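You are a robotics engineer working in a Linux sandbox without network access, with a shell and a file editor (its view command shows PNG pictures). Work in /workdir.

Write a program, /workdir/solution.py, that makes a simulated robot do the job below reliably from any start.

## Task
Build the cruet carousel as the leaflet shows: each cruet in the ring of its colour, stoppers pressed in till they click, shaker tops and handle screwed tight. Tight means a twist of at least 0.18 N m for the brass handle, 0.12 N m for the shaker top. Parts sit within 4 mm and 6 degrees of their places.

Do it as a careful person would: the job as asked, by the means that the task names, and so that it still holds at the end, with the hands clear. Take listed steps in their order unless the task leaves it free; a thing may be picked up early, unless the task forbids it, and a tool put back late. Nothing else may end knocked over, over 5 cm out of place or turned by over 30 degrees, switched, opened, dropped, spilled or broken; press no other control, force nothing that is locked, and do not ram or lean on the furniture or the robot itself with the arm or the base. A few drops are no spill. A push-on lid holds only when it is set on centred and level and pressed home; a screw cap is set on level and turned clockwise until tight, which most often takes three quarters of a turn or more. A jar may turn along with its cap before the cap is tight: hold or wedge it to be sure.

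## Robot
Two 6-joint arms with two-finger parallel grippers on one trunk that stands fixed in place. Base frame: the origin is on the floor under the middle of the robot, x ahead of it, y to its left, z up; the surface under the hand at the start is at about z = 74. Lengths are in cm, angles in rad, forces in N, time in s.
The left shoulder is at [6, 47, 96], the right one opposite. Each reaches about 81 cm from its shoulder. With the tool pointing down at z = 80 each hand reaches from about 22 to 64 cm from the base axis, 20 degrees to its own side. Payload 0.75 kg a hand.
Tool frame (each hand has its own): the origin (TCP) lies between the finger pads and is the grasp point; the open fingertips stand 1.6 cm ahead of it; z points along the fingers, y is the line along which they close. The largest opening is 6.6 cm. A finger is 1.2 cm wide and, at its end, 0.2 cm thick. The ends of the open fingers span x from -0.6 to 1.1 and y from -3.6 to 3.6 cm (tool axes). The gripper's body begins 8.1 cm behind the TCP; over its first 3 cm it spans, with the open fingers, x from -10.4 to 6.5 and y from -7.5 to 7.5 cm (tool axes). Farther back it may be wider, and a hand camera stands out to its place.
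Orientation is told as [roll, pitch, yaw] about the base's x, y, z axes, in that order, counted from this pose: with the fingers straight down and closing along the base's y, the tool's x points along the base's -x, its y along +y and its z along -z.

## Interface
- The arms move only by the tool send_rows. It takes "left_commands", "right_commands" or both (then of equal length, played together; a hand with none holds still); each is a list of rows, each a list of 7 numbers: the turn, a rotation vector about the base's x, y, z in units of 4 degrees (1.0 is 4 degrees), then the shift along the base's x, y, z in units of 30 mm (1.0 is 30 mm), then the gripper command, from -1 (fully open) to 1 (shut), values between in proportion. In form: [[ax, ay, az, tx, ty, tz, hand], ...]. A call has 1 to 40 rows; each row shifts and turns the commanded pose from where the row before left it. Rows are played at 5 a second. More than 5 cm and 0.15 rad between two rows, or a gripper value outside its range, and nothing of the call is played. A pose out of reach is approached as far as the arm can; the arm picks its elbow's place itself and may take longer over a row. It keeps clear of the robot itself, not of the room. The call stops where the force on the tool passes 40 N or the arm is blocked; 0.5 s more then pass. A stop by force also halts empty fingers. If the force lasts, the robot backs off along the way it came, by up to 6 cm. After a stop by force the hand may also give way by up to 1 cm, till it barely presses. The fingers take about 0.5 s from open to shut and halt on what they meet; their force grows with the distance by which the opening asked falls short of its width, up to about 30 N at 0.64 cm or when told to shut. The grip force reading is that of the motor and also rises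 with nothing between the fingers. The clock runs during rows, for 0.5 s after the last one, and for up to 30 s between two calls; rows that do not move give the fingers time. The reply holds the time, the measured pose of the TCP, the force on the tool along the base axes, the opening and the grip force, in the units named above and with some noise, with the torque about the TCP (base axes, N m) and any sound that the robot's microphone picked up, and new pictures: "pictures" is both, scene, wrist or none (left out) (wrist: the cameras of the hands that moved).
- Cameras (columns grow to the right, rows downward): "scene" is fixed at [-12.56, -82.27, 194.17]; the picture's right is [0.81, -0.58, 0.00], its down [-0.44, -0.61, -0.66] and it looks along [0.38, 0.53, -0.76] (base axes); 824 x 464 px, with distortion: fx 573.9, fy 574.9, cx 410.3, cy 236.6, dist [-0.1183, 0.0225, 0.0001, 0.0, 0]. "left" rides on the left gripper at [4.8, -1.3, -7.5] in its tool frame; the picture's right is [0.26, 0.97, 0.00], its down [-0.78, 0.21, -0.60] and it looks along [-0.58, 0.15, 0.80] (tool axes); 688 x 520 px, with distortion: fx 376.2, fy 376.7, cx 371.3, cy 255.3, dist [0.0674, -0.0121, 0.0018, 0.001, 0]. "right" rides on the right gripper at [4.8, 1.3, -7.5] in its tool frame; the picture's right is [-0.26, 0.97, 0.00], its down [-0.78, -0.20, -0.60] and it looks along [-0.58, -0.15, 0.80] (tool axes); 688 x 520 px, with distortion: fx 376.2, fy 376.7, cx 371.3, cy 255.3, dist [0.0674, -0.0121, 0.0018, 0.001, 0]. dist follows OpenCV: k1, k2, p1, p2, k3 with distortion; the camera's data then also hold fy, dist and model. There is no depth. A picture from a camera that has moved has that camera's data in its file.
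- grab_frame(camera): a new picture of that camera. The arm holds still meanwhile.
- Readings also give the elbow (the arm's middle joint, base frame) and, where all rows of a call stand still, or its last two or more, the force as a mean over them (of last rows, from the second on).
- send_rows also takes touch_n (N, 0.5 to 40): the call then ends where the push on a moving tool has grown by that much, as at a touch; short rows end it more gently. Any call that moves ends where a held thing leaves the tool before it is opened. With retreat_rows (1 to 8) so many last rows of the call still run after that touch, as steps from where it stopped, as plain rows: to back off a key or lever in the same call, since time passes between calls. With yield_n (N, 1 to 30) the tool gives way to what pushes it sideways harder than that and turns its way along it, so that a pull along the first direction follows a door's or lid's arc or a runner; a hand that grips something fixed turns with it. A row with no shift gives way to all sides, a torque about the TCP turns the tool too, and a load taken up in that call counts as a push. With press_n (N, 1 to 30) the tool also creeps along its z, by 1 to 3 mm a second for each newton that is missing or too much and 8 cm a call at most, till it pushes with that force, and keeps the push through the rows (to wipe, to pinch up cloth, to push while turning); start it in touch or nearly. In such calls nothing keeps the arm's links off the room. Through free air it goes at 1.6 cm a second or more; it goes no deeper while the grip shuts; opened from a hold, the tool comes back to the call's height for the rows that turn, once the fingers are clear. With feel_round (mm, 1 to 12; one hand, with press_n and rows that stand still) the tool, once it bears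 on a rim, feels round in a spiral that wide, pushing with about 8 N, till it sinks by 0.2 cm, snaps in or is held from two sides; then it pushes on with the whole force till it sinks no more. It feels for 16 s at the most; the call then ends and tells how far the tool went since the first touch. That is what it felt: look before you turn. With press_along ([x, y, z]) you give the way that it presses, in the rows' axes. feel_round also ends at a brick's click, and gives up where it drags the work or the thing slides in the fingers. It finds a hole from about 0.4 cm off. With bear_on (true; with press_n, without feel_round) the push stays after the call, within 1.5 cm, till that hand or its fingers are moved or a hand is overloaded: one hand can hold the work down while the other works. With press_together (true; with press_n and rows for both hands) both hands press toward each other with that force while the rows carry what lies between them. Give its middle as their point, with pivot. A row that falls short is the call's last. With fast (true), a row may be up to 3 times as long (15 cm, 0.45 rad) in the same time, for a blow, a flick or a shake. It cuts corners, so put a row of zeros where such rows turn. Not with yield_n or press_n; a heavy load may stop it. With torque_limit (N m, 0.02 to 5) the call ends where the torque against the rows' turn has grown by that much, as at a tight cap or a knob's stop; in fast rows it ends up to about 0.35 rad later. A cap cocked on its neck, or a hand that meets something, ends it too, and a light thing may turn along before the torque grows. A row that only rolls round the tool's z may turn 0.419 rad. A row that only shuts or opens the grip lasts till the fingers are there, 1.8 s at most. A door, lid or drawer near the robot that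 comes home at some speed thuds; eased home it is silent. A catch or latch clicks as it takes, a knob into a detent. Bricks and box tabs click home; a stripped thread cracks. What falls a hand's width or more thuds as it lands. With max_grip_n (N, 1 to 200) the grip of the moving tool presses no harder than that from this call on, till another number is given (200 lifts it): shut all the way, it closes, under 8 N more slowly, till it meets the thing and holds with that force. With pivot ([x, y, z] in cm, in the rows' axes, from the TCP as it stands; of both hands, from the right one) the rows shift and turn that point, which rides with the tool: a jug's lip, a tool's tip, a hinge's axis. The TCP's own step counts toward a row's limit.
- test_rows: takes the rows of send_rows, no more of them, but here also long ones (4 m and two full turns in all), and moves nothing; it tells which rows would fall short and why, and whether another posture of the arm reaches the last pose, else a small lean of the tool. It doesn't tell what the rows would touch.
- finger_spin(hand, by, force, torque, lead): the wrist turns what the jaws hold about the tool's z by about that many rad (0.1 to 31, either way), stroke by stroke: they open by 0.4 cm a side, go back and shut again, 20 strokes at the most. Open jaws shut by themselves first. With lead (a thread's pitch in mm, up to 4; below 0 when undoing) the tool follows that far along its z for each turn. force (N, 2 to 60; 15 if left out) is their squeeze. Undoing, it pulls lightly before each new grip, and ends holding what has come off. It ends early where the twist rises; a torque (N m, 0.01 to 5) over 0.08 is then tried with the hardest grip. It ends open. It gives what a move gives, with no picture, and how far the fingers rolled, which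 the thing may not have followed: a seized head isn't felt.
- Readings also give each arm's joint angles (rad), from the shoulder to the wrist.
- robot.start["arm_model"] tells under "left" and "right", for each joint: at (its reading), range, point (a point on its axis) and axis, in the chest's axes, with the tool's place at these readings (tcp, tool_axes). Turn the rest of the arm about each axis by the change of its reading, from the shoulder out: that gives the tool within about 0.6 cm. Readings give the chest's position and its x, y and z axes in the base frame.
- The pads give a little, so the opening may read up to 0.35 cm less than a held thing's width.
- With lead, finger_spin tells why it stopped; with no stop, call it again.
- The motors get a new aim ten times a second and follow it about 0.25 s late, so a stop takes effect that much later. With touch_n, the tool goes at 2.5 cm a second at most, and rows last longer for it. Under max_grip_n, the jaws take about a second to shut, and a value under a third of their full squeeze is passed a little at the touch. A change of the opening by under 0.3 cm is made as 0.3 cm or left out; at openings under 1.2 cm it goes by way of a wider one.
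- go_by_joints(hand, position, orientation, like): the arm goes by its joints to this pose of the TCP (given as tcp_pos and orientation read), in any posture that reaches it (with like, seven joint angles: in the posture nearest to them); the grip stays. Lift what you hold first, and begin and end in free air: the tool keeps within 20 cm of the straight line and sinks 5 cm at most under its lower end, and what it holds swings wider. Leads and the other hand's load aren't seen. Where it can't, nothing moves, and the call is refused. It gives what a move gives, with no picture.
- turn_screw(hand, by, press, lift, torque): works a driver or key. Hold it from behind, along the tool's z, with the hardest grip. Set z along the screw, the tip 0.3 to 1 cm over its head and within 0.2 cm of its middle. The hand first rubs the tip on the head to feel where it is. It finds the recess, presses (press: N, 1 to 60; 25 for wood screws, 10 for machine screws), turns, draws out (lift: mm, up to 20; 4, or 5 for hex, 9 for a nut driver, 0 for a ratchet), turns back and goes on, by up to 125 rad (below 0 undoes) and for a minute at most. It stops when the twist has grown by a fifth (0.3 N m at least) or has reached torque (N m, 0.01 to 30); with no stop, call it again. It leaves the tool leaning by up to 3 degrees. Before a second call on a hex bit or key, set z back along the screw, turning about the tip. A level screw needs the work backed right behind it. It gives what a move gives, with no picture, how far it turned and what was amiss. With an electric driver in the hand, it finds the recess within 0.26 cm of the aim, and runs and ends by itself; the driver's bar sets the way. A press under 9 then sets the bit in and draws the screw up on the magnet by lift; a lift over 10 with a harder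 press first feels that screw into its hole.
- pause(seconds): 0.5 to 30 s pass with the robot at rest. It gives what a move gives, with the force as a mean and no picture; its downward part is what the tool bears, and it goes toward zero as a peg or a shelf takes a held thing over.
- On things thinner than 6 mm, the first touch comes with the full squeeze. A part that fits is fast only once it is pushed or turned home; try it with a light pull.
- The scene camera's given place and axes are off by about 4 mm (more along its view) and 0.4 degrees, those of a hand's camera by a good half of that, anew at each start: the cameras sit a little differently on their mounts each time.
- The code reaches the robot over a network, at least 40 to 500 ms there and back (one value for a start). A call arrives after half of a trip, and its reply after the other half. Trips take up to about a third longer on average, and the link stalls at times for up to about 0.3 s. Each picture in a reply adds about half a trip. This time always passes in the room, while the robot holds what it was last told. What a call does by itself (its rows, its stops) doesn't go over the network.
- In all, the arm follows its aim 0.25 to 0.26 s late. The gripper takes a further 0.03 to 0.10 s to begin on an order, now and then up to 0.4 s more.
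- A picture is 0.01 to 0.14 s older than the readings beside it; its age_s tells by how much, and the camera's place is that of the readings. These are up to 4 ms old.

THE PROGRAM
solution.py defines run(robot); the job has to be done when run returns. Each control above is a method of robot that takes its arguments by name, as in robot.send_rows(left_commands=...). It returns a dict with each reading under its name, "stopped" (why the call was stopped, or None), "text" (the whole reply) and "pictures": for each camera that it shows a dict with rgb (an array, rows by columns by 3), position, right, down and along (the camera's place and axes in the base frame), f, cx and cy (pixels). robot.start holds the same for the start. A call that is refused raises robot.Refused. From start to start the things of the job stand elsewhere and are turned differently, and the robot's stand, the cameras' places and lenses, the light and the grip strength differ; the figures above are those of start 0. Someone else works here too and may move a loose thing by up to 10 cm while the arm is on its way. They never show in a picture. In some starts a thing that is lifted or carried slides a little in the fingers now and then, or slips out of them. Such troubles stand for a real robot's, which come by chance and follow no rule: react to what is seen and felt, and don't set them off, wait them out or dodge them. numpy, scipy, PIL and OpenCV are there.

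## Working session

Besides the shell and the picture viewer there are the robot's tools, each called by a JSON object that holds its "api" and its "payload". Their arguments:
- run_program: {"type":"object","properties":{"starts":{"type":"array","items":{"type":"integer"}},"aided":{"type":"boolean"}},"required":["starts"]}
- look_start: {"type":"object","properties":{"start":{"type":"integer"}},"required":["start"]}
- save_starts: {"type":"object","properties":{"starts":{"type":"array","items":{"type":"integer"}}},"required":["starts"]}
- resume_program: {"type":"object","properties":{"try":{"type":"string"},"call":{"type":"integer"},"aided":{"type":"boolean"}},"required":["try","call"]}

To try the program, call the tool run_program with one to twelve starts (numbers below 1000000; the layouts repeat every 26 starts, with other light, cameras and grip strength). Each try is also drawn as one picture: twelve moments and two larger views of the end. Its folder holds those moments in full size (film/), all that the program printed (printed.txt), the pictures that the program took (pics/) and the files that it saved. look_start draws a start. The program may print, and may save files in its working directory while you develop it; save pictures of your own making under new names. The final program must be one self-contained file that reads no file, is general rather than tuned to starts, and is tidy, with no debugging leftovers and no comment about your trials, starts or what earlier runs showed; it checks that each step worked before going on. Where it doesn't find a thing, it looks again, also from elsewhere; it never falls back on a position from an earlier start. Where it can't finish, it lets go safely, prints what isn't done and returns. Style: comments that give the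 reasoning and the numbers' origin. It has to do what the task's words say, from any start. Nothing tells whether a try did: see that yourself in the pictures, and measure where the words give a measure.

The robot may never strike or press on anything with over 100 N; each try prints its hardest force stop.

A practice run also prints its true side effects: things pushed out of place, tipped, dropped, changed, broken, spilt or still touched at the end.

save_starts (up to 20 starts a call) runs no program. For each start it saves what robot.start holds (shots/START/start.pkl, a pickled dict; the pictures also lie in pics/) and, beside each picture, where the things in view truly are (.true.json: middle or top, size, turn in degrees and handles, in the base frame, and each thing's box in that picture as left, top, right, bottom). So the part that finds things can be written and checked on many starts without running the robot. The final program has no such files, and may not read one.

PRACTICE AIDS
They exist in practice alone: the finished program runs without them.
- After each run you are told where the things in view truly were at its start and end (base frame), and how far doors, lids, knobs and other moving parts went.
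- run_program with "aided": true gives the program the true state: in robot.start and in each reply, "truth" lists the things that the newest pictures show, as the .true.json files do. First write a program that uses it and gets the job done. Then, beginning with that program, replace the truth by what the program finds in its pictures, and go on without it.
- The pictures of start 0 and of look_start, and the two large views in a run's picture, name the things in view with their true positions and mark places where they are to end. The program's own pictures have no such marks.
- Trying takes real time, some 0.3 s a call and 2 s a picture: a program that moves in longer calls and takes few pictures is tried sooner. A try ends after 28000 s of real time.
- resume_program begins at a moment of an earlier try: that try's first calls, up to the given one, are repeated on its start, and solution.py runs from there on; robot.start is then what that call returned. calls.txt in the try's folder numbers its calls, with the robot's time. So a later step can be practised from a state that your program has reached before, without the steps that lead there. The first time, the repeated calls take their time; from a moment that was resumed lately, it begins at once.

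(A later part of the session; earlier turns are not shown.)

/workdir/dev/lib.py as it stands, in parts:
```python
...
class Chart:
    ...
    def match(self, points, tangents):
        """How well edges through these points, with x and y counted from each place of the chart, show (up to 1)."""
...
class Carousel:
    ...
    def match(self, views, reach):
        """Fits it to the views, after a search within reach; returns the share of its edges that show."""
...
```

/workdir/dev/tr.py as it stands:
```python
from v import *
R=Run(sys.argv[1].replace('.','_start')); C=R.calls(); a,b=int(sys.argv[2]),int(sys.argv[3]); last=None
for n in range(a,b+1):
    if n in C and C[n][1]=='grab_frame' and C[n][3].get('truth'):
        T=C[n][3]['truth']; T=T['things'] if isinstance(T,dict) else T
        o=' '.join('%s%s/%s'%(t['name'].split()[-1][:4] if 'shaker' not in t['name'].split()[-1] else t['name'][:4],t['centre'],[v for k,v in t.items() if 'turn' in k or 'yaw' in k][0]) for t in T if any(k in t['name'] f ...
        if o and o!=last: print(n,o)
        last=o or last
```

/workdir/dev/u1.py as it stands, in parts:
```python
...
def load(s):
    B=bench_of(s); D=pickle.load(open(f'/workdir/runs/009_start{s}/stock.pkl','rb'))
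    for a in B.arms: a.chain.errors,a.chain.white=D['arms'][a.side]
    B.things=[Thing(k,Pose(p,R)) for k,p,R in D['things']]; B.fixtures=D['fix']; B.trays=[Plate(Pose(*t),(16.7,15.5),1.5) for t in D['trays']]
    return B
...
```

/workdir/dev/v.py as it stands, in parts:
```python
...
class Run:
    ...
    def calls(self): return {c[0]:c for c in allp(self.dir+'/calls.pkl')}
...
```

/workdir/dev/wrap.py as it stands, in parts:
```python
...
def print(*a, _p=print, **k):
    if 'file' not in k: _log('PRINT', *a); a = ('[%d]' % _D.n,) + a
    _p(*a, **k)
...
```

```bash
cd /workdir/dev; python tr.py 027.9 713 760 vinegar lid; python - <<'E'
from v import *
R=Run('027_start9'); C=R.calls()
for n in range(729,740):
    c=C[n]; k={a:(len(b) if isinstance(b,list) else b) for a,b in c[2].items()}
    r=c[3]
    print(n,c[1],k,r['t'],r.get('right_tcp_pos'),r.get('right_grip_width'),r.get('right_finger_force'),r.get('right_wrist_force'),r.get('left_tcp_pos'),r['stopped'], [x[-1] for x in c[2].get('right_commands',[])][:1])
E
python v.py 0 027.9:735,737
```

```text
713 bott[72.3, -32.7, 78.3]/-90.0 lid[53.2, -33.6, 75.9]/160.0
725 bott[41.7, -8.6, 84.1]/-59.0 lid[53.2, -33.6, 75.9]/160.0
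734 bott[41.7, -8.3, 82.4]/-59.0 lid[53.2, -33.6, 75.9]/160.0
737 bott[52.7, -33.6, 82.4]/-88.0 lid[53.2, -33.6, 75.9]/160.0
744 bott[52.6, -37.1, 76.5]/-108.0 lid[53.5, -33.4, 75.9]/161.0
729 send_rows {'right_commands': 2} 1481.4 [41.03, -7.24, 83.08] 3.84 33.1 [0.8, 1.6, 2.1] [36.7, 4.99, 89.19] None [1.0]
730 send_rows {'right_commands': 1} 1482.5 [40.97, -7.06, 82.78] 3.84 32.8 [-1.4, -1.1, 6.7] [36.71, 5.02, 89.16] None [1.0]
731 send_rows {'right_commands': 3} 1484.0 [40.92, -6.98, 82.77] 3.84 33.0 [-0.1, -0.3, 1.5] [36.71, 5.03, 89.14] None [1.0]
732 send_rows {'right_commands': 1} 1485.2 [40.96, -6.94, 82.84] 6.24 0.0 [3.3, 3.8, 0.7] [36.71, 5.03, 89.13] None [-0.8909090909090911]
733 send_rows {'right_commands': 4} 1486.9 [40.8, -7.28, 85.7] 6.24 0.1 [-0.8, 0.2, -4.5] [36.71, 5.04, 89.11] None [-0.8909090909090911]Traceback (most recent call last):
  File "<stdin>", line 6, in <module>
KeyError: 't'
```

View /workdir/v/a.png

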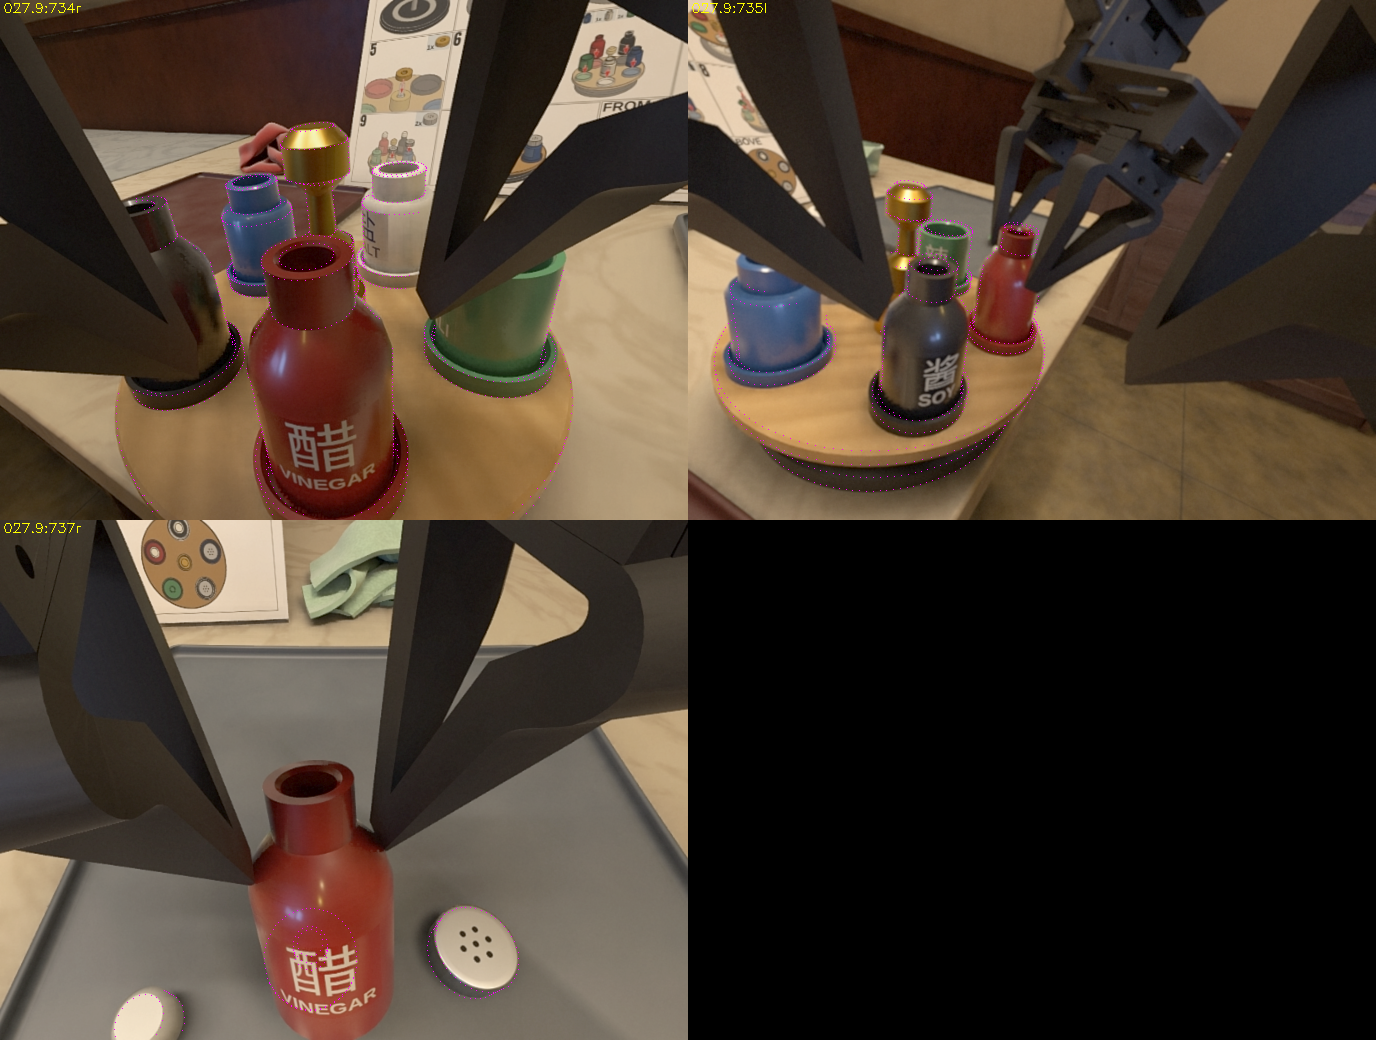

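```bash
cd /workdir/dev; ./lg 027.12 680 705 | grep -v "fit " | cut -c1-150; python tr.py 027.12 680 720 vinegar lid; echo; ./lg 027.19 745 790 | grep -v "fit " | cut -c1-150;  python tr.py 027.19 700 790 vinegar
```

```text
 681 1277.9 .look True hold [0.32 0.01 3.69] tilt 0.6 w 3.88
 682 1281.2 .approach R miss [2.4 0.1 0.2] F [1.1 0.6 2.1] z 83.50
 683 1283.2 .approach R miss [0.3 0.2 1.4] F [1.1 1.9 2.2] z 83.50
 684 1284.3 .push R miss [-0.6 -0.1 -0.5] F [0.5 0.7 2.2] z 82.65
 685 1285.2 .push R miss [-0.5 0.1 1.8] F [-0.3 0.2 7.9] z 82.13
 690 1289.3 .measure vinegar True off [-0. -0. 1.] tilt 0.3
 690 1289.3 == STEP 25 mount a lid cpu 91 MB 286 min 46.6
 690 1289.3 >mount lid[ 48.14 -31.5 74.5 ] seat[ 41.67 -10.15 82.7 ] plan(2.46 r 0.00)
 690 1289.3 >pick lid[ 48.14 -31.5 74.5 ] plan(2.46 r 0.00)
 693 1297.6 !! stopped in row 4 (right hand): the force on the tool changed by as much as was asked; the commanded pose now lies on the row's line, as
 693 1297.6 .push R miss [10.8 10.5 37.7] F [1.9 1.6 0.8] z 80.05
 693 1297.6 >miss lid[ 48.15 -31.5 74.5 ]
 693 1297.6 PRINT Looking again, since the hand met something on its way down to the lid.
 693 1297.6 == STEP 26 check cpu 91 MB 286 min 46.9
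 704 1314.0 .measure handle True off [-0.5 0.1 -0.5] tilt 0.6
 704 1314.0 .measure pepper True off [-0.4 -1.2 -1.2] tilt 2.6
 704 1314.0 .measure salt True off [ 0.6 0.5 -1.8] tilt 0.5
 704 1314.0 .measure chilli True off [ 0.1 -0. 0.1] tilt 0.6
 704 1314.0 .measure soy True off [-0.2 0.5 4. ] tilt 1.3
 704 1314.0 >miss soy[30.64 -3.29 79.06]
 704 1314.0 .measure vinegar False off [-0.6 1.5 0.3] tilt 1.4
 704 1314.0 >miss vinegar[ 33.59 -10.6 78.64]
 704 1314.0 .measure vinegar False off [-0.6 1.5 0.8] tilt 1.5
 704 1314.0 .measure soy True off [-0.2 0.5 3.4] tilt 1.3
 704 1314.0 == STEP 27 mount a soy cpu 93 MB 286 min 47.6
680 bott[33.2, -10.9, 84.0]/129.0 lid[48.0, -31.2, 75.9]/-161.0
689 bott[33.5, -10.5, 82.4]/130.0 lid[48.0, -31.2, 75.9]/-161.0
692 bott[48.9, -30.5, 82.5]/100.0 lid[48.0, -31.2, 75.9]/-161.0
700 bott[53.3, -27.0, 76.5]/130.0 lid[47.9, -31.3, 75.9]/-161.0
714 bott[53.3, -27.0, 76.5]/130.0

 748 1408.9 .measure soy True off [0.3 0.1 0.3] tilt 0.5
 748 1408.9 == STEP 28 mount a vinegar cpu 75 MB 274 min 47.2
 748 1408.9 >bring_round seat[44.68 4.36 78.58] R
 748 1408.9 >spin_stroke 3.02
 748 1408.9 <spin_stroke stroke(2.80 r chilli 3.02 [37.01 3.66 82.5 ]/0.15) 
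 748 1408.9 >hover_over R chilli[36.72 3.66 78.58] [44] 5.60
 750 1419.9 .watch L[17.28 6.17 95.09]/0.57
 753 1425.4 <hover_over [ 0.02 -0.06 0.11] 
 754 1428.6 .push R miss [ 2.4 -0.8 -0.7] F [2.3 2.8 2.9] z 83.22
 755 1429.8 .push R miss [-0.6 -0.9 -0.7] F [2.1 4.1 2.7] z 82.72
 756 1431.0 .shut w 3.91 grip 32.7
 763 1445.7 >mount vinegar[ 66.13 -26.31 74.5 ] seat[36.76 -6.6 78.64] plan(1.94 r 0.30)
 763 1445.7 >pick vinegar[ 66.13 -26.31 74.5 ] plan(1.94 r 0.30)
 766 1456.8 !! stopped in row 2 (right hand): the force on the tool changed by as much as was asked; the commanded pose now lies on the row's line, as
 766 1456.8 .push R miss [-0.8 1.7 17.2] F [ 5.2 1.3 -0.6] z 82.21
 766 1456.8 >miss vinegar[ 66.16 -26.28 74.5 ]
 766 1456.8 PRINT Looking again, since the hand met something on its way down to the vinegar.
 766 1456.8 == STEP 29 check cpu 77 MB 274 min 49.1
 777 1476.2 .measure handle True off [-0.1 0.1 -0.4] tilt 0.1
 777 1476.2 .measure pepper True off [ 0.7 -0.2 -0.5] tilt 0.5
 777 1476.2 .measure salt True off [ 0.6 0.2 -0.9] tilt 0.2
 777 1476.2 .measure chilli True off [0.5 0.3 0.1] tilt 0.3
 777 1476.2 .measure soy True off [-0.6 -0.3 1.2] tilt 0.2
 777 1476.2 .measure vinegar False off [-1.1 -0.8 -0.3] tilt 1.1
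 777 1476.2 == STEP 30 mount a vinegar cpu 79 MB 274 min 49.6
 785 1490.6 >spot v vinegar 1
 785 1490.6 <spot [vinegar[ 66.16 -26.29 74.5 ]] 
 785 1490.6 >mount vinegar[ 66.16 -26.29 74.5 ] seat[36.79 -6.62 78.58] plan(1.94 r 0.30)
 785 1490.6 >pick vinegar[ 66.16 -26.29 74.5 ] plan(1.94 r 0.30)
 788 1496.5 .push R miss [-1. -1.4 1.9] F [-2.2 -0.2 2.4] z 82.21
 789 1498.6 .push R miss [-0.3 0.3 0.3] F [3.3 1.5 1.6] z 79.21
 790 1499.8 .push R miss [-1. 0. -2.] F [-13.6 -5. 1.7] z 78.71
705 bott[66.5, -26.6, 78.3]/125.0
```

```bash
cd /workdir/dev; ./lg 027.3 698 735 | cut -c1-150; echo ...; ./lg 027.3 803 850 | cut -c1-150; python v.py 0 027.3:704,809,830
```

```text
 702 1263.5 fit foot 0.40 plat 0.47 coll 0.29 hand 0.34 pepp 0.26 salt 0.45 chil 0.15 vine 0.57 soy 0.21 lid 0.27 stop 0.49 stop 0.00 [ 0.5 -0. 0.5]
 702 1263.5 >mount top[ 42.03 -26.63 74.5 ] seat[37.79 -1.62 83.27] plan(2.18 r 0.00)
 702 1263.5 >pick top[ 42.03 -26.63 74.5 ] plan(2.18 r 0.00)
 704 1266.3 fit top 0.00 [0. 0. 0.]
 704 1266.3 >miss top[ 42.03 -26.63 74.5 ]
 704 1266.3 PRINT Looking again, since the top is not where it was.
 704 1266.3 == STEP 28 check cpu 98 MB 294 min 45.4
 716 1286.8 fit foot 0.00 plat 0.58 coll 0.31 hand 0.56 pepp 0.45 salt 0.51 chil 0.18 vine 0.60 soy 0.40 lid 0.20 stop 0.58 stop 0.40 [-0.1 -0.1 0.5]
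 716 1286.8 fit hand 0.60 [ 0.1 0.1 -0.6]
 716 1286.8 .measure handle True off [ 0.1 0.1 -0.4] tilt 0.2
 716 1286.8 fit pepp 0.61 [ 0.4 -0.3 -1.2]
 716 1286.8 .measure pepper True off [ 0.4 -0.3 -1. ] tilt 0.9
 716 1286.8 fit salt 0.60 [ 0. -0.2 -0.7]
 716 1286.8 .measure salt True off [ 0. -0.2 -0.9] tilt 0.3
 716 1286.8 fit lid 0.57 [ 0.6 1.3 -0.3]
 716 1286.8 .measure lid True off [ 0.6 1.3 -0.5] tilt 0.3
 716 1286.8 fit top 0.21 [0.5 0.1 0.7]
 716 1286.8 .measure top False off [0.5 0.1 4.9] tilt 0.7
 716 1286.8 fit top 0.21 [0.1 0.2 1. ]
 716 1286.8 .measure top False off [0.1 0.2 6. ] tilt 0.8
 716 1286.8 == STEP 29 mount a top cpu 100 MB 294 min 46.0
 724 1300.2 >spot v top 1
 724 1300.2 fit top 0.69 [ 0. -0.1 0. ]
 724 1300.2 fit top 0.17 [0.2 0.2 0. ]
 724 1300.2 fit top 0.08 [-0. 0.1 0. ]
 724 1300.2 fit top 0.12 [-0.6 -0.3 0. ]
 724 1300.2 <spot [top[ 42.03 -26.64 74.5 ]] 
 724 1300.2 >mount top[ 42.03 -26.64 74.5 ] seat[37.8 -1.61 83.24] plan(2.19 r 0.00)
 724 1300.2 >pick top[ 42.03 -26.64 74.5 ] plan(2.19 r 0.00)
 726 1303.1 fit top 0.56 [0.5 0.1 0. ]
 727 1306.4 .push R miss [1.3 0.5 2.6] F [ 1.4 -0.7 3.1] z 78.90
 728 1307.9 .push R miss [-0.4 0. -0.2] F [1.5 0.4 2.8] z 76.90
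 729 1309.0 .push R miss [-0.8 -2.1 -0.6] F [-4.4 -3.2 3.3] z 76.40
 730 1310.5 .shut w 3.27 grip 32.9
 731 1311.6 >insert R seat[37.8 -1.61 83.24] .
 732 1316.0 .watch L[37.76 17.96 98.52]/0.56
 734 1321.6 .approach R miss [0.6 2.6 3.3] F [1.2 1.3 2.5] z 87.39
...
 807 1470.7 fit foot 0.43 plat 0.47 coll 0.31 hand 0.31 pepp 0.10 salt 0.25 chil 0.19 vine 0.36 soy 0.25 lid 0.26 stop 0.34 stop 0.35 top 0.22 [0. 0.2
 807 1470.7 >mount top[ 44.84 -32.31 74.5 ] seat[37.52 -1.45 83.3 ] plan(2.18 r 0.00)
 807 1470.7 >pick top[ 44.84 -32.31 74.5 ] plan(2.18 r 0.00)
 809 1473.5 fit top 0.00 [0. 0. 0.]
 809 1473.5 >miss top[ 44.84 -32.31 74.5 ]
 809 1473.5 PRINT Looking again, since the top is not where it was.
 809 1473.5 == STEP 33 check cpu 112 MB 294 min 53.8
 821 1493.5 fit foot 0.00 plat 0.59 coll 0.28 hand 0.52 pepp 0.34 salt 0.25 chil 0.32 vine 0.54 soy 0.46 lid 0.33 stop 0.47 stop 0.47 top 0.33 [ 0.1 -
 821 1493.5 fit hand 0.56 [-0.2 -0.2 -0.2]
 821 1493.5 .measure handle True off [-0.2 -0.2 0. ] tilt 0.2
 821 1493.5 fit salt 0.57 [ 0.8 -0.5 -0.9]
 821 1493.5 .measure salt True off [ 0.8 -0.5 -0.7] tilt 0.3
 821 1493.5 fit lid 0.67 [-0.7 -0.2 -0.3]
 821 1493.5 .measure lid True off [-0.7 -0.2 -0.9] tilt 0.1
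 821 1493.5 fit top 0.65 [ 0.7 -1. -1. ]
 821 1493.5 .measure top True off [ 0.7 -1. 0. ] tilt 0.2
 821 1493.5 fit top 0.20 [ 0.4 -0. -0.2]
 821 1493.5 .measure top False off [ 0.4 -0. 4. ] tilt 0.6
 821 1493.5 == STEP 34 mount a top cpu 114 MB 294 min 54.5
 829 1505.5 >spot v top 1
 829 1505.5 fit top 0.67 [ 0.1 -0.3 0. ]
 829 1505.5 fit top 0.24 [-0. -0. 0.]
 829 1505.5 fit top 0.11 [-0. -0. 0.]
 829 1505.5 fit top 0.16 [0. 0.3 0. ]
 829 1505.5 <spot [top[ 44.84 -32.34 74.5 ]] 
 829 1505.5 >mount top[ 44.84 -32.34 74.5 ] seat[37.52 -1.41 83.24] plan(2.18 r 0.00)
 829 1505.5 >pick top[ 44.84 -32.34 74.5 ] plan(2.18 r 0.00)
 831 1508.2 fit top 0.56 [0.6 0.1 0. ]
 832 1511.5 .push R miss [0.8 0.6 1.9] F [1.2 1. 1.8] z 78.90
 833 1513.0 .push R miss [-0.8 -1. -0.8] F [ 0.8 -0.5 2. ] z 76.90
 834 1514.1 .push R miss [ 0.3 -0.2 -0. ] F [-3.1 -1.5 2.4] z 76.40
 835 1515.3 .shut w 0.00 grip 25.7
 835 1515.3 >miss top[ 44.9 -32.33 74.5 ]
 835 1515.3 PRINT Looking again, since the fingers missed the top.
 835 1515.3 == STEP 35 check cpu 114 MB 294 min 55.1
 846 1529.5 fit foot 0.00 plat 0.58 coll 0.31 hand 0.54 pepp 0.35 salt 0.27 chil 0.45 vine 0.40 soy 0.50 lid 0.36 stop 0.44 stop 0.46 top 0.34 [ 0.1 -
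 846 1529.5 fit hand 0.63 [-0.3 -0.5 -0.3]
 846 1529.5 .measure handle True off [-0.3 -0.5 -0.1] tilt 0.2
 846 1529.5 fit salt 0.56 [ 0.8 -0.5 -0.9]
 846 1529.5 .measure salt True off [ 0.8 -0.5 -0.7] tilt 0.4
 846 1529.5 fit lid 0.67 [-0.8 -0.2 0.5]
 846 1529.5 .measure lid True off [-0.8 -0.2 -0.5] tilt 0.1
 846 1529.5 fit top 0.65 [ 0.8 -1. -0.9]
 846 1529.5 .measure top True off [ 0.8 -1. 0.1] tilt 0.3
 846 1529.5 fit top 0.19 [0.4 0.1 0.3]
 846 1529.5 .measure top False off [0.4 0.1 4.5] tilt 0.7
 846 1529.5 == STEP 36 mount a top cpu 116 MB 294 min 55.6
```

View /workdir/v/a.png

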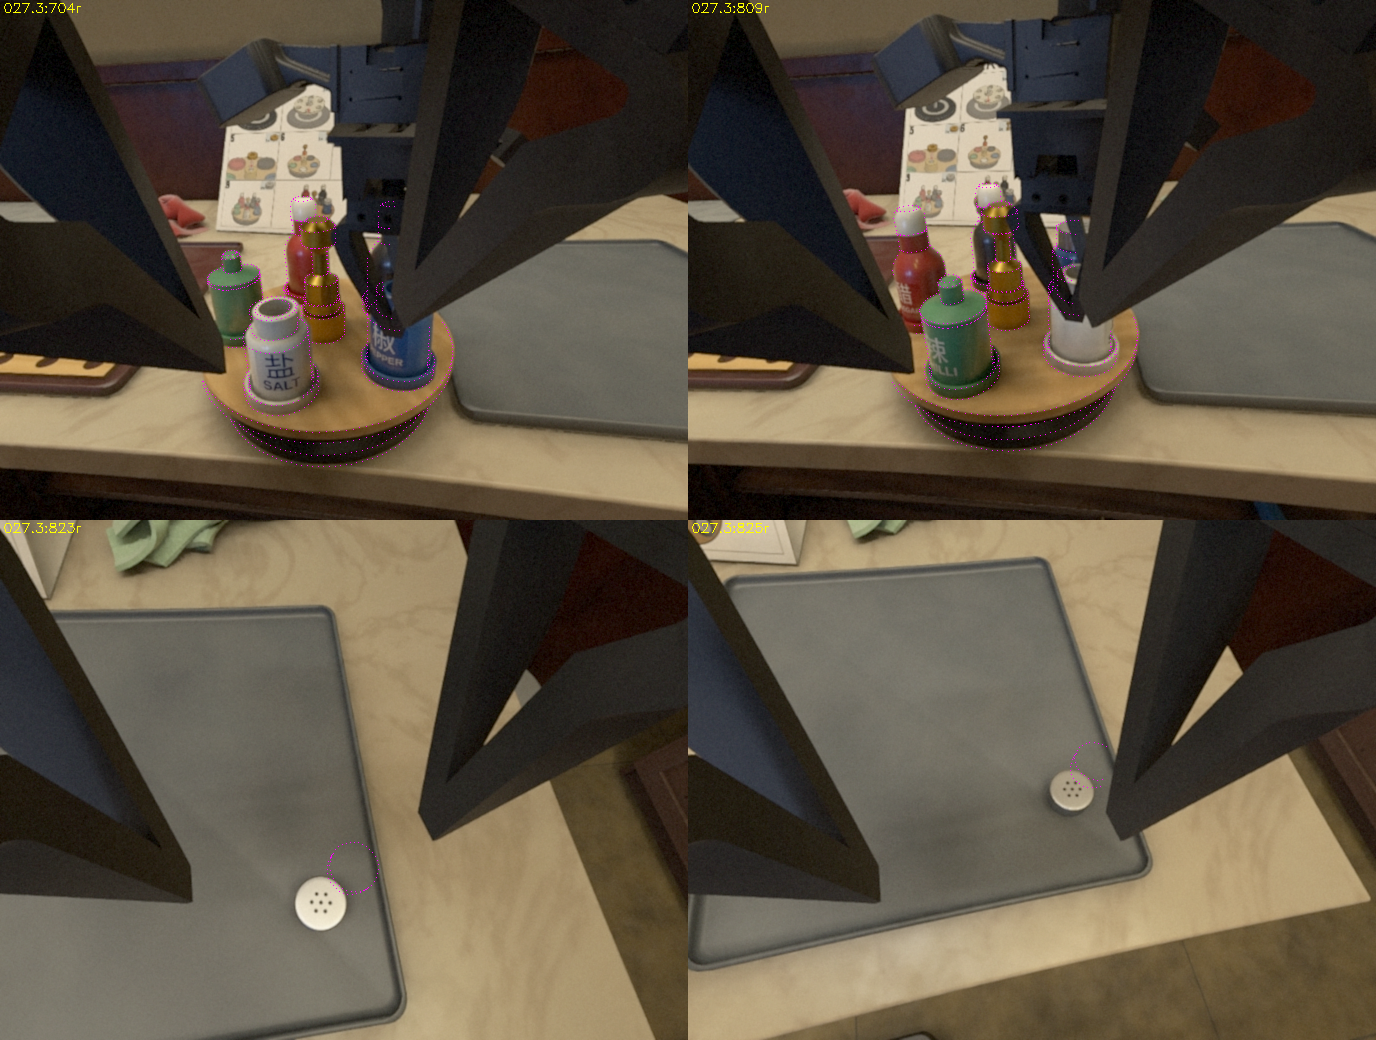

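```bash
cd /workdir/dev; python - <<'E'
from v import *
R=Run('027_start3'); C=R.calls()
for n in (700,703,705,808,810):
    c=C[n]; k={a:(len(b) if isinstance(b,list) else b) for a,b in c[2].items()}
    r=c[3]
    print(n,c[1],k,r.get('stopped'))
    print('   ',r['text'][:900].replace('\n',' | '))
E
cd ../runs; grep -c . 027_start3/calls.txt; python - <<'E'
import pickle,glob,re,collections
cnt=collections.Counter()
for d in sorted(glob.glob('/workdir/runs/02[67]_start*')):
    with open(d+'/calls.pkl','rb') as h:
        while True:
            try: n,name,k,r=pickle.load(h)
            except EOFError: break
            if name!='send_rows': continue
            for l in r['text'].splitlines():
                key=re.sub(r'[-+]?\d+\.?\d*','#',l)
                if not re.match(r'(left|right|t:|chest|truth)',key) or len(key)>80: cnt[key[:260]]+=1
for k,v in cnt.most_common(40): print(v,k)
E
```

```text
700 send_rows {'left_commands': 4} None
    t: 1263.5 | left_tcp_pos: [38.14, -1.78, 84.62] | left_orientation: [0.005, 0.004, 1.356] | left_wrist_force: [2.0, -1.9, -3.6] | left_ft_torque: [-0.15, -0.08, 0.01] | left_grip_width: 6.24 | left_finger_force: 0.1 | left_joint angles: [0.986, 1.009, 0.0, 0.641, 0.007, 1.494, 2.342] | left_elbow: [21.79, 23.21, 106.89] | right_tcp_pos: [21.64, 3.13, 92.39] | right_orientation: [0.028, -0.536, 0.305] | right_wrist_force: [0.3, 4.3, -1.3] | right_ft_torque: [-0.03, 0.03, 0.02] | right_grip_width: 6.6 | right_finger_force: 0.0 | right_joint angles: [1.44, 0.468, 0.0, 1.461, -0.557, 1.016, 1.379] | right_elbow: [8.4, -28.32, 120.09] | left joints allow a turn about the tool's z of: [5.411, -0.698] | chest position: [0.02, 0.01, 95.97] | chest axes: [[1.0, 0.0, 0.0], [0.0, 1.0, 0.0], [0.0, 0.0, 1.0]]
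703 send_rows {'right_commands': 16} None
    t: 1266.3 | left_tcp_pos: [38.17, -1.83, 84.75] | left_orientation: [0.004, 0.005, 1.356] | left_wrist_force: [2.0, -2.4, -3.0] | left_ft_torque: [-0.16, -0.11, 0.03] | left_grip_width: 6.24 | left_finger_force: 0.0 | left_joint angles: [0.986, 1.007, 0.0, 0.639, 0.007, 1.494, 2.342] | left_elbow: [21.8, 23.2, 107.0] | right_tcp_pos: [24.6, 1.13, 91.47] | right_orientation: [-0.026, -0.48, 0.338] | right_wrist_force: [1.7, 9.3, -1.0] | right_ft_torque: [-0.1, -0.07, -0.01] | right_grip_width: 4.88 | right_finger_force: 0.0 | right_joint angles: [1.36, 0.461, 0.0, 1.485, -0.501, 1.012, 1.257] | right_elbow: [9.89, -28.7, 120.23] | right hand out of reach, approached as far as the arm can: row 3 (row 3: the arm would meet the other arm; short by 2.3 cm and 0.035 rad) | right joints allow a turn about the tool's z of: [1.745, -4.189] | chest position: [0.02, 0.01, 95.97] | chest axes: [[1.0, 0.0, 0.0], [0.0, 1.0, 0.0], [0.0, 0.0,
705 send_rows {'left_commands': 3} None
    t: 1268.0 | left_tcp_pos: [38.15, -1.77, 84.51] | left_orientation: [0.005, 0.004, 1.356] | left_wrist_force: [8.9, -13.2, -0.7] | left_ft_torque: [0.14, 0.11, 0.03] | left_grip_width: 6.24 | left_finger_force: 0.0 | left_joint angles: [0.986, 1.009, 0.0, 0.646, 0.007, 1.489, 2.342] | left_elbow: [21.8, 23.2, 107.0] | right_tcp_pos: [24.59, 1.12, 91.49] | right_orientation: [-0.026, -0.48, 0.338] | right_wrist_force: [2.6, 7.6, -1.7] | right_ft_torque: [-0.11, -0.06, -0.05] | right_grip_width: 4.88 | right_finger_force: 0.1 | right_joint angles: [1.36, 0.461, 0.0, 1.487, -0.499, 1.012, 1.257] | right_elbow: [9.89, -28.7, 120.23] | left joints allow a turn about the tool's z of: [5.236, -0.698] | chest position: [0.02, 0.01, 95.97] | chest axes: [[1.0, 0.0, 0.0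], [0.0, 1.0, 0.0], [0.0, 0.0, 1.0]]
808 send_rows {'right_commands': 16} None
    t: 1473.5 | left_tcp_pos: [37.91, -1.72, 84.76] | left_orientation: [-0.002, 0.002, 1.321] | left_wrist_force: [2.7, -4.8, -2.3] | left_ft_torque: [-0.15, -0.09, 0.03] | left_grip_width: 6.24 | left_finger_force: 0.1 | left_joint angles: [0.991, 0.99, 0.0, 0.674, 0.0, 1.477, 2.311] | left_elbow: [21.51, 23.3, 107.5] | right_tcp_pos: [24.51, 1.0, 90.68] | right_orientation: [-0.003, -0.47, 0.309] | right_wrist_force: [1.9, 9.8, -1.8] | right_ft_torque: [-0.15, -0.06, -0.07] | right_grip_width: 4.88 | right_finger_force: 0.1 | right_joint angles: [1.356, 0.464, 0.0, 1.506, -0.49, 0.988, 1.285] | right_elbow: [9.99, -28.7, 120.2] | right hand out of reach, approached as far as the arm can: row 3 (row 3: the arm would meet the other arm; short by 3.4 cm and 0.052 rad) | right joints allow a turn about the tool's z of: [1.745, -4.189] | chest position: [0.02, 0.01, 95.97] | chest axes: [[1.0, 0.0, 0.0], [0.0, 1.0, 0.0], [0.0, 0.0, 
810 send_rows {'left_commands': 3} None
    t: 1475.0 | left_tcp_pos: [37.92, -1.7, 84.49] | left_orientation: [0.0, 0.0, 1.321] | left_wrist_force: [7.0, -12.2, -0.1] | left_ft_torque: [0.19, 0.13, 0.03] | left_grip_width: 6.24 | left_finger_force: 0.0 | left_joint angles: [0.991, 0.99, 0.0, 0.682, 0.0, 1.468, 2.311] | left_elbow: [21.51, 23.3, 107.5] | right_tcp_pos: [24.5, 0.99, 90.7] | right_orientation: [-0.003, -0.47, 0.309] | right_wrist_force: [1.8, 8.9, -1.4] | right_ft_torque: [-0.13, -0.04, -0.04] | right_grip_width: 4.88 | right_finger_force: 0.0 | right_joint angles: [1.356, 0.464, 0.0, 1.506, -0.49, 0.988, 1.285] | right_elbow: [9.99, -28.7, 120.2] | left joints allow a turn about the tool's z of: [5.236, -0.698] | chest position: [0.02, 0.01, 95.97] |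 chest axes: [[1.0, 0.0, 0.0], [0.0, 1.0, 0.0], [0.0, 0.0, 1.0]]
923
2657 stops so far: #
13 heard: snap
4 stopped in row # (right hand): the arm was blocked; the commanded pose is now the measured one
4 stopped in row # (right hand): the torque grew by the amount asked; the commanded pose is now the measured one
4 right hand out of reach, approached as far as the arm can: row # (row #: the arm would meet the other arm; short by # cm and # rad)
3 stopped in row # (left hand): the held thing left the tool; the commanded pose is now the measured one
3 stopped in row # (right hand): the force on the tool changed by as much as was asked; the commanded pose now lies on the row's line, as far along as the tool got
1 right hand out of reach, approached as far as the arm can: row # (row #: the arm can't take that pose from this posture; short by # cm and # rad)
1 stopped in row # (right hand): the held thing left the tool; the commanded pose is now the measured one
1 stopped in row # (left hand): the arm was blocked; the commanded pose is now the measured one
1 stopped in row # (left hand): the torque grew by the amount asked; the commanded pose is now the measured one
1 right hand out of reach, approached as far as the arm can: row # (row #: the arm is stretched; short by # cm and # rad)
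1 right hand out of reach, approached as far as the arm can: row # (row #: joint # at its end (# is at the shoulder); short by # cm and # rad)
```

```bash
cd /workdir/dev; python - <<'E'
import pickle,glob,re,collections
for d in sorted(glob.glob('/workdir/runs/02[567]_start*')):
    prev=None
    with open(d+'/calls.pkl','rb') as h:
        while True:
            try: n,name,k,r=pickle.load(h)
            except EOFError: break
            if name!='send_rows': continue
            for l in r['text'].splitlines():
                if 'out of reach' in l or 'blocked' in l:
                    print(d[14:],n,{a:(len(b) if isinstance(b,list) else b) for a,b in k.items()},l[:160].replace('out of reach, approached as far as the arm can','OOR'))
                    print('     L',prev['left_tcp_pos'],'->',r['left_tcp_pos'],r['left_orientation'],'R',prev['right_tcp_pos'],'->',r['right_tcp_pos'],r['right_orientation'], r['right_joint angles'],r['right_wrist_force'])
            prev=r
E
```

```text
025_start1 519 {'left_commands': 1} left hand OOR: row 1 (row 1: the arm can't take that pose from this posture; short by 0.0 cm and 0.052 rad)
     L [26.06, 7.9, 82.15] -> [25.78, 8.14, 82.22] [-0.11, 0.025, -2.379] R [16.36, -14.63, 92.87] -> [16.36, -14.63, 92.88] [0.005, -0.534, 0.722] [1.463, -0.173, 0.0, 2.327, -0.588, 0.66, 1.15] [-0.4, 1.7, -1.0]
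025_start19 355 {'left_commands': 3} left hand OOR: row 2 (row 2: joint 2 at its end (1 is at the shoulder); short by 0.4 cm and 0.035 rad)
     L [39.55, -0.49, 87.55] -> [39.65, -0.56, 87.58] [-0.082, -0.141, -2.304] R [26.36, -13.7, 99.75] -> [26.36, -13.71, 99.75] [-0.01, -0.553, 0.944] [1.058, -0.188, 0.0, 2.093, -0.108, 0.691, 0.178] [0.1, -0.6, -0.5]
025_start24 60 {'left_commands': 14} stopped in row 6 (left hand): the arm was blocked; the commanded pose is now the measured one
     L [39.05, 2.05, 77.76] -> [35.94, 0.28, 77.72] [-0.051, -0.117, -1.121] R [37.84, -17.38, 91.4] -> [37.83, -17.37, 91.4] [0.01, -0.518, 1.686] [0.539, 0.232, 0.0, 1.864, 0.609, 0.922, -1.496] [-1.3, -0.4, 0.5]
026_start0 63 {'right_commands': 1} right hand OOR: row 1 (row 1: the arm can't take that pose from this posture; short by 0.0 cm and 0.052 rad)
     L [45.34, 8.09, 92.23] -> [45.34, 8.1, 92.22] [-0.07, -0.586, -1.574] R [33.36, -9.19, 77.44] -> [33.33, -9.22, 77.45] [-0.005, 0.002, 0.953] [0.946, 0.661, 0.0, 1.578, -0.007, 0.904, -0.003] [-0.3, -1.4, -1.8]
026_start10 61 {'left_commands': 9} stopped in row 9 (left hand): the arm was blocked; the commanded pose is now the measured one
     L [41.87, 6.75, 77.95] -> [40.96, 6.09, 77.97] [0.038, -0.143, -0.96] R [47.83, -12.19, 91.11] -> [47.83, -12.17, 91.09] [0.0, -0.524, 1.628] [0.531, 0.555, 0.0, 1.354, 0.541, 1.045, -1.332] [-2.2, -0.3, -1.1]
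026_start19 61 {'right_commands': 10} stopped in row 8 (right hand): the arm was blocked; the commanded pose is now the measured one
     L [56.14, 9.33, 89.36] -> [56.15, 9.34, 89.35] [-0.044, -0.616, -1.4] R [46.68, -4.12, 78.08] -> [44.49, -2.3, 78.1] [0.012, -0.609, 0.187] [0.998, 0.824, 0.0, 1.372, -0.756, 0.634, 1.358] [-2.7, 4.0, 1.3]
026_start20 62 {'right_commands': 7} stopped in row 6 (right hand): the arm was blocked; the commanded pose is now the measured one
     L [51.65, 7.41, 92.27] -> [51.58, 7.46, 92.26] [-0.042, -0.6, -1.579] R [40.6, -11.88, 78.16] -> [40.65, -11.88, 78.16] [0.059, 0.007, 0.714] [0.768, 0.723, 0.0, 1.429, 0.07, 0.995, 0.014] [-0.2, 0.4, -2.3]
026_start9 62 {'right_commands': 8} stopped in row 5 (right hand): the arm was blocked; the commanded pose is now the measured one
     L [54.45, 8.99, 88.38] -> [54.47, 9.01, 88.39] [-0.028, -0.534, -1.464] R [50.02, -5.67, 78.23] -> [49.8, -5.56, 78.26] [-0.103, -0.473, 0.892] [0.773, 0.813, 0.0, 1.333, -0.099, 0.515, -0.019] [-6.5, -4.6, 2.7]
027_start3 703 {'right_commands': 16} right hand OOR: row 3 (row 3: the arm would meet the other arm; short by 2.3 cm and 0.035 rad)
     L [38.14, -1.78, 84.62] -> [38.17, -1.83, 84.75] [0.004, 0.005, 1.356] R [21.64, 3.13, 92.39] -> [24.6, 1.13, 91.47] [-0.026, -0.48, 0.338] [1.36, 0.461, 0.0, 1.485, -0.501, 1.012, 1.257] [1.7, 9.3, -1.0]
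027_start3 709 {'right_commands': 17} right hand OOR: row 1 (row 1: the arm would meet the other arm; short by 1.4 cm and 0.017 rad)
     L [38.01, -1.57, 85.63] -> [38.01, -1.58, 85.66] [0.009, 0.0, 1.356] R [24.56, 1.12, 91.51] -> [24.56, 1.11, 91.52] [-0.022, -0.478, 0.337] [1.36, 0.459, 0.0, 1.487, -0.497, 1.012, 1.257] [1.1, 4.7, -1.7]
027_start3 808 {'right_commands': 16} right hand OOR: row 3 (row 3: the arm would meet the other arm; short by 3.4 cm and 0.052 rad)
     L [37.9, -1.71, 84.64] -> [37.91, -1.72, 84.76] [-0.002, 0.002, 1.321] R [21.35, 2.94, 91.19] -> [24.51, 1.0, 90.68] [-0.003, -0.47, 0.309] [1.356, 0.464, 0.0, 1.506, -0.49, 0.988, 1.285] [1.9, 9.8, -1.8]
027_start3 814 {'right_commands': 17} right hand OOR: row 1 (row 1: the arm would meet the other arm; short by 1.2 cm and 0.017 rad)
     L [37.99, -1.78, 85.8] -> [38.0, -1.78, 85.83] [-0.003, 0.005, 1.313] R [24.46, 0.96, 90.74] -> [24.44, 0.96, 90.73] [-0.007, -0.47, 0.313] [1.358, 0.463, 0.0, 1.506, -0.49, 0.988, 1.281] [0.6, 2.6, -1.1]
027_start7 346 {'right_commands': 29} right hand OOR: row 25 (row 25: the arm is stretched; short by 0.3 cm and 0.122 rad)
     L [38.89, 14.5, 97.82] -> [38.89, 14.5, 97.81] [-0.066, -0.611, -1.575] R [38.61, -1.23, 89.58] -> [38.88, -0.86, 94.43] [0.092, -0.105, 2.183] [0.908, 1.058, 0.0, 0.218, 0.133, 1.922, -1.239] [-0.4, -1.2, 0.5]
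027_start7 353 {'right_commands': 8} right hand OOR: row 5 (row 5: joint 3 at its end (1 is at the shoulder); short by 0.4 cm and 0.017 rad)
     L [38.94, 14.49, 97.75] -> [38.93, 14.5, 97.72] [-0.066, -0.611, -1.575] R [39.08, -0.69, 92.54] -> [38.77, -1.14, 92.71] [0.098, -0.127, 2.422] [0.904, 1.173, 0.0, 0.045, 0.143, 2.011, -1.47] [7.6, 10.1, 2.3]
027_start7 361 {'right_commands': 24} stopped in row 24 (right hand): the arm was blocked; the commanded pose is now the measured one
     L [32.31, 39.57, 97.23] -> [32.28, 39.59, 97.24] [-0.029, 0.031, 0.051] R [38.55, -6.06, 94.05] -> [57.54, -38.31, 94.72] [-0.267, 0.251, 0.016] [0.244, 1.119, 0.0, 0.124, -0.251, 2.189, 0.079] [16.4, 2.5, 4.9]
```

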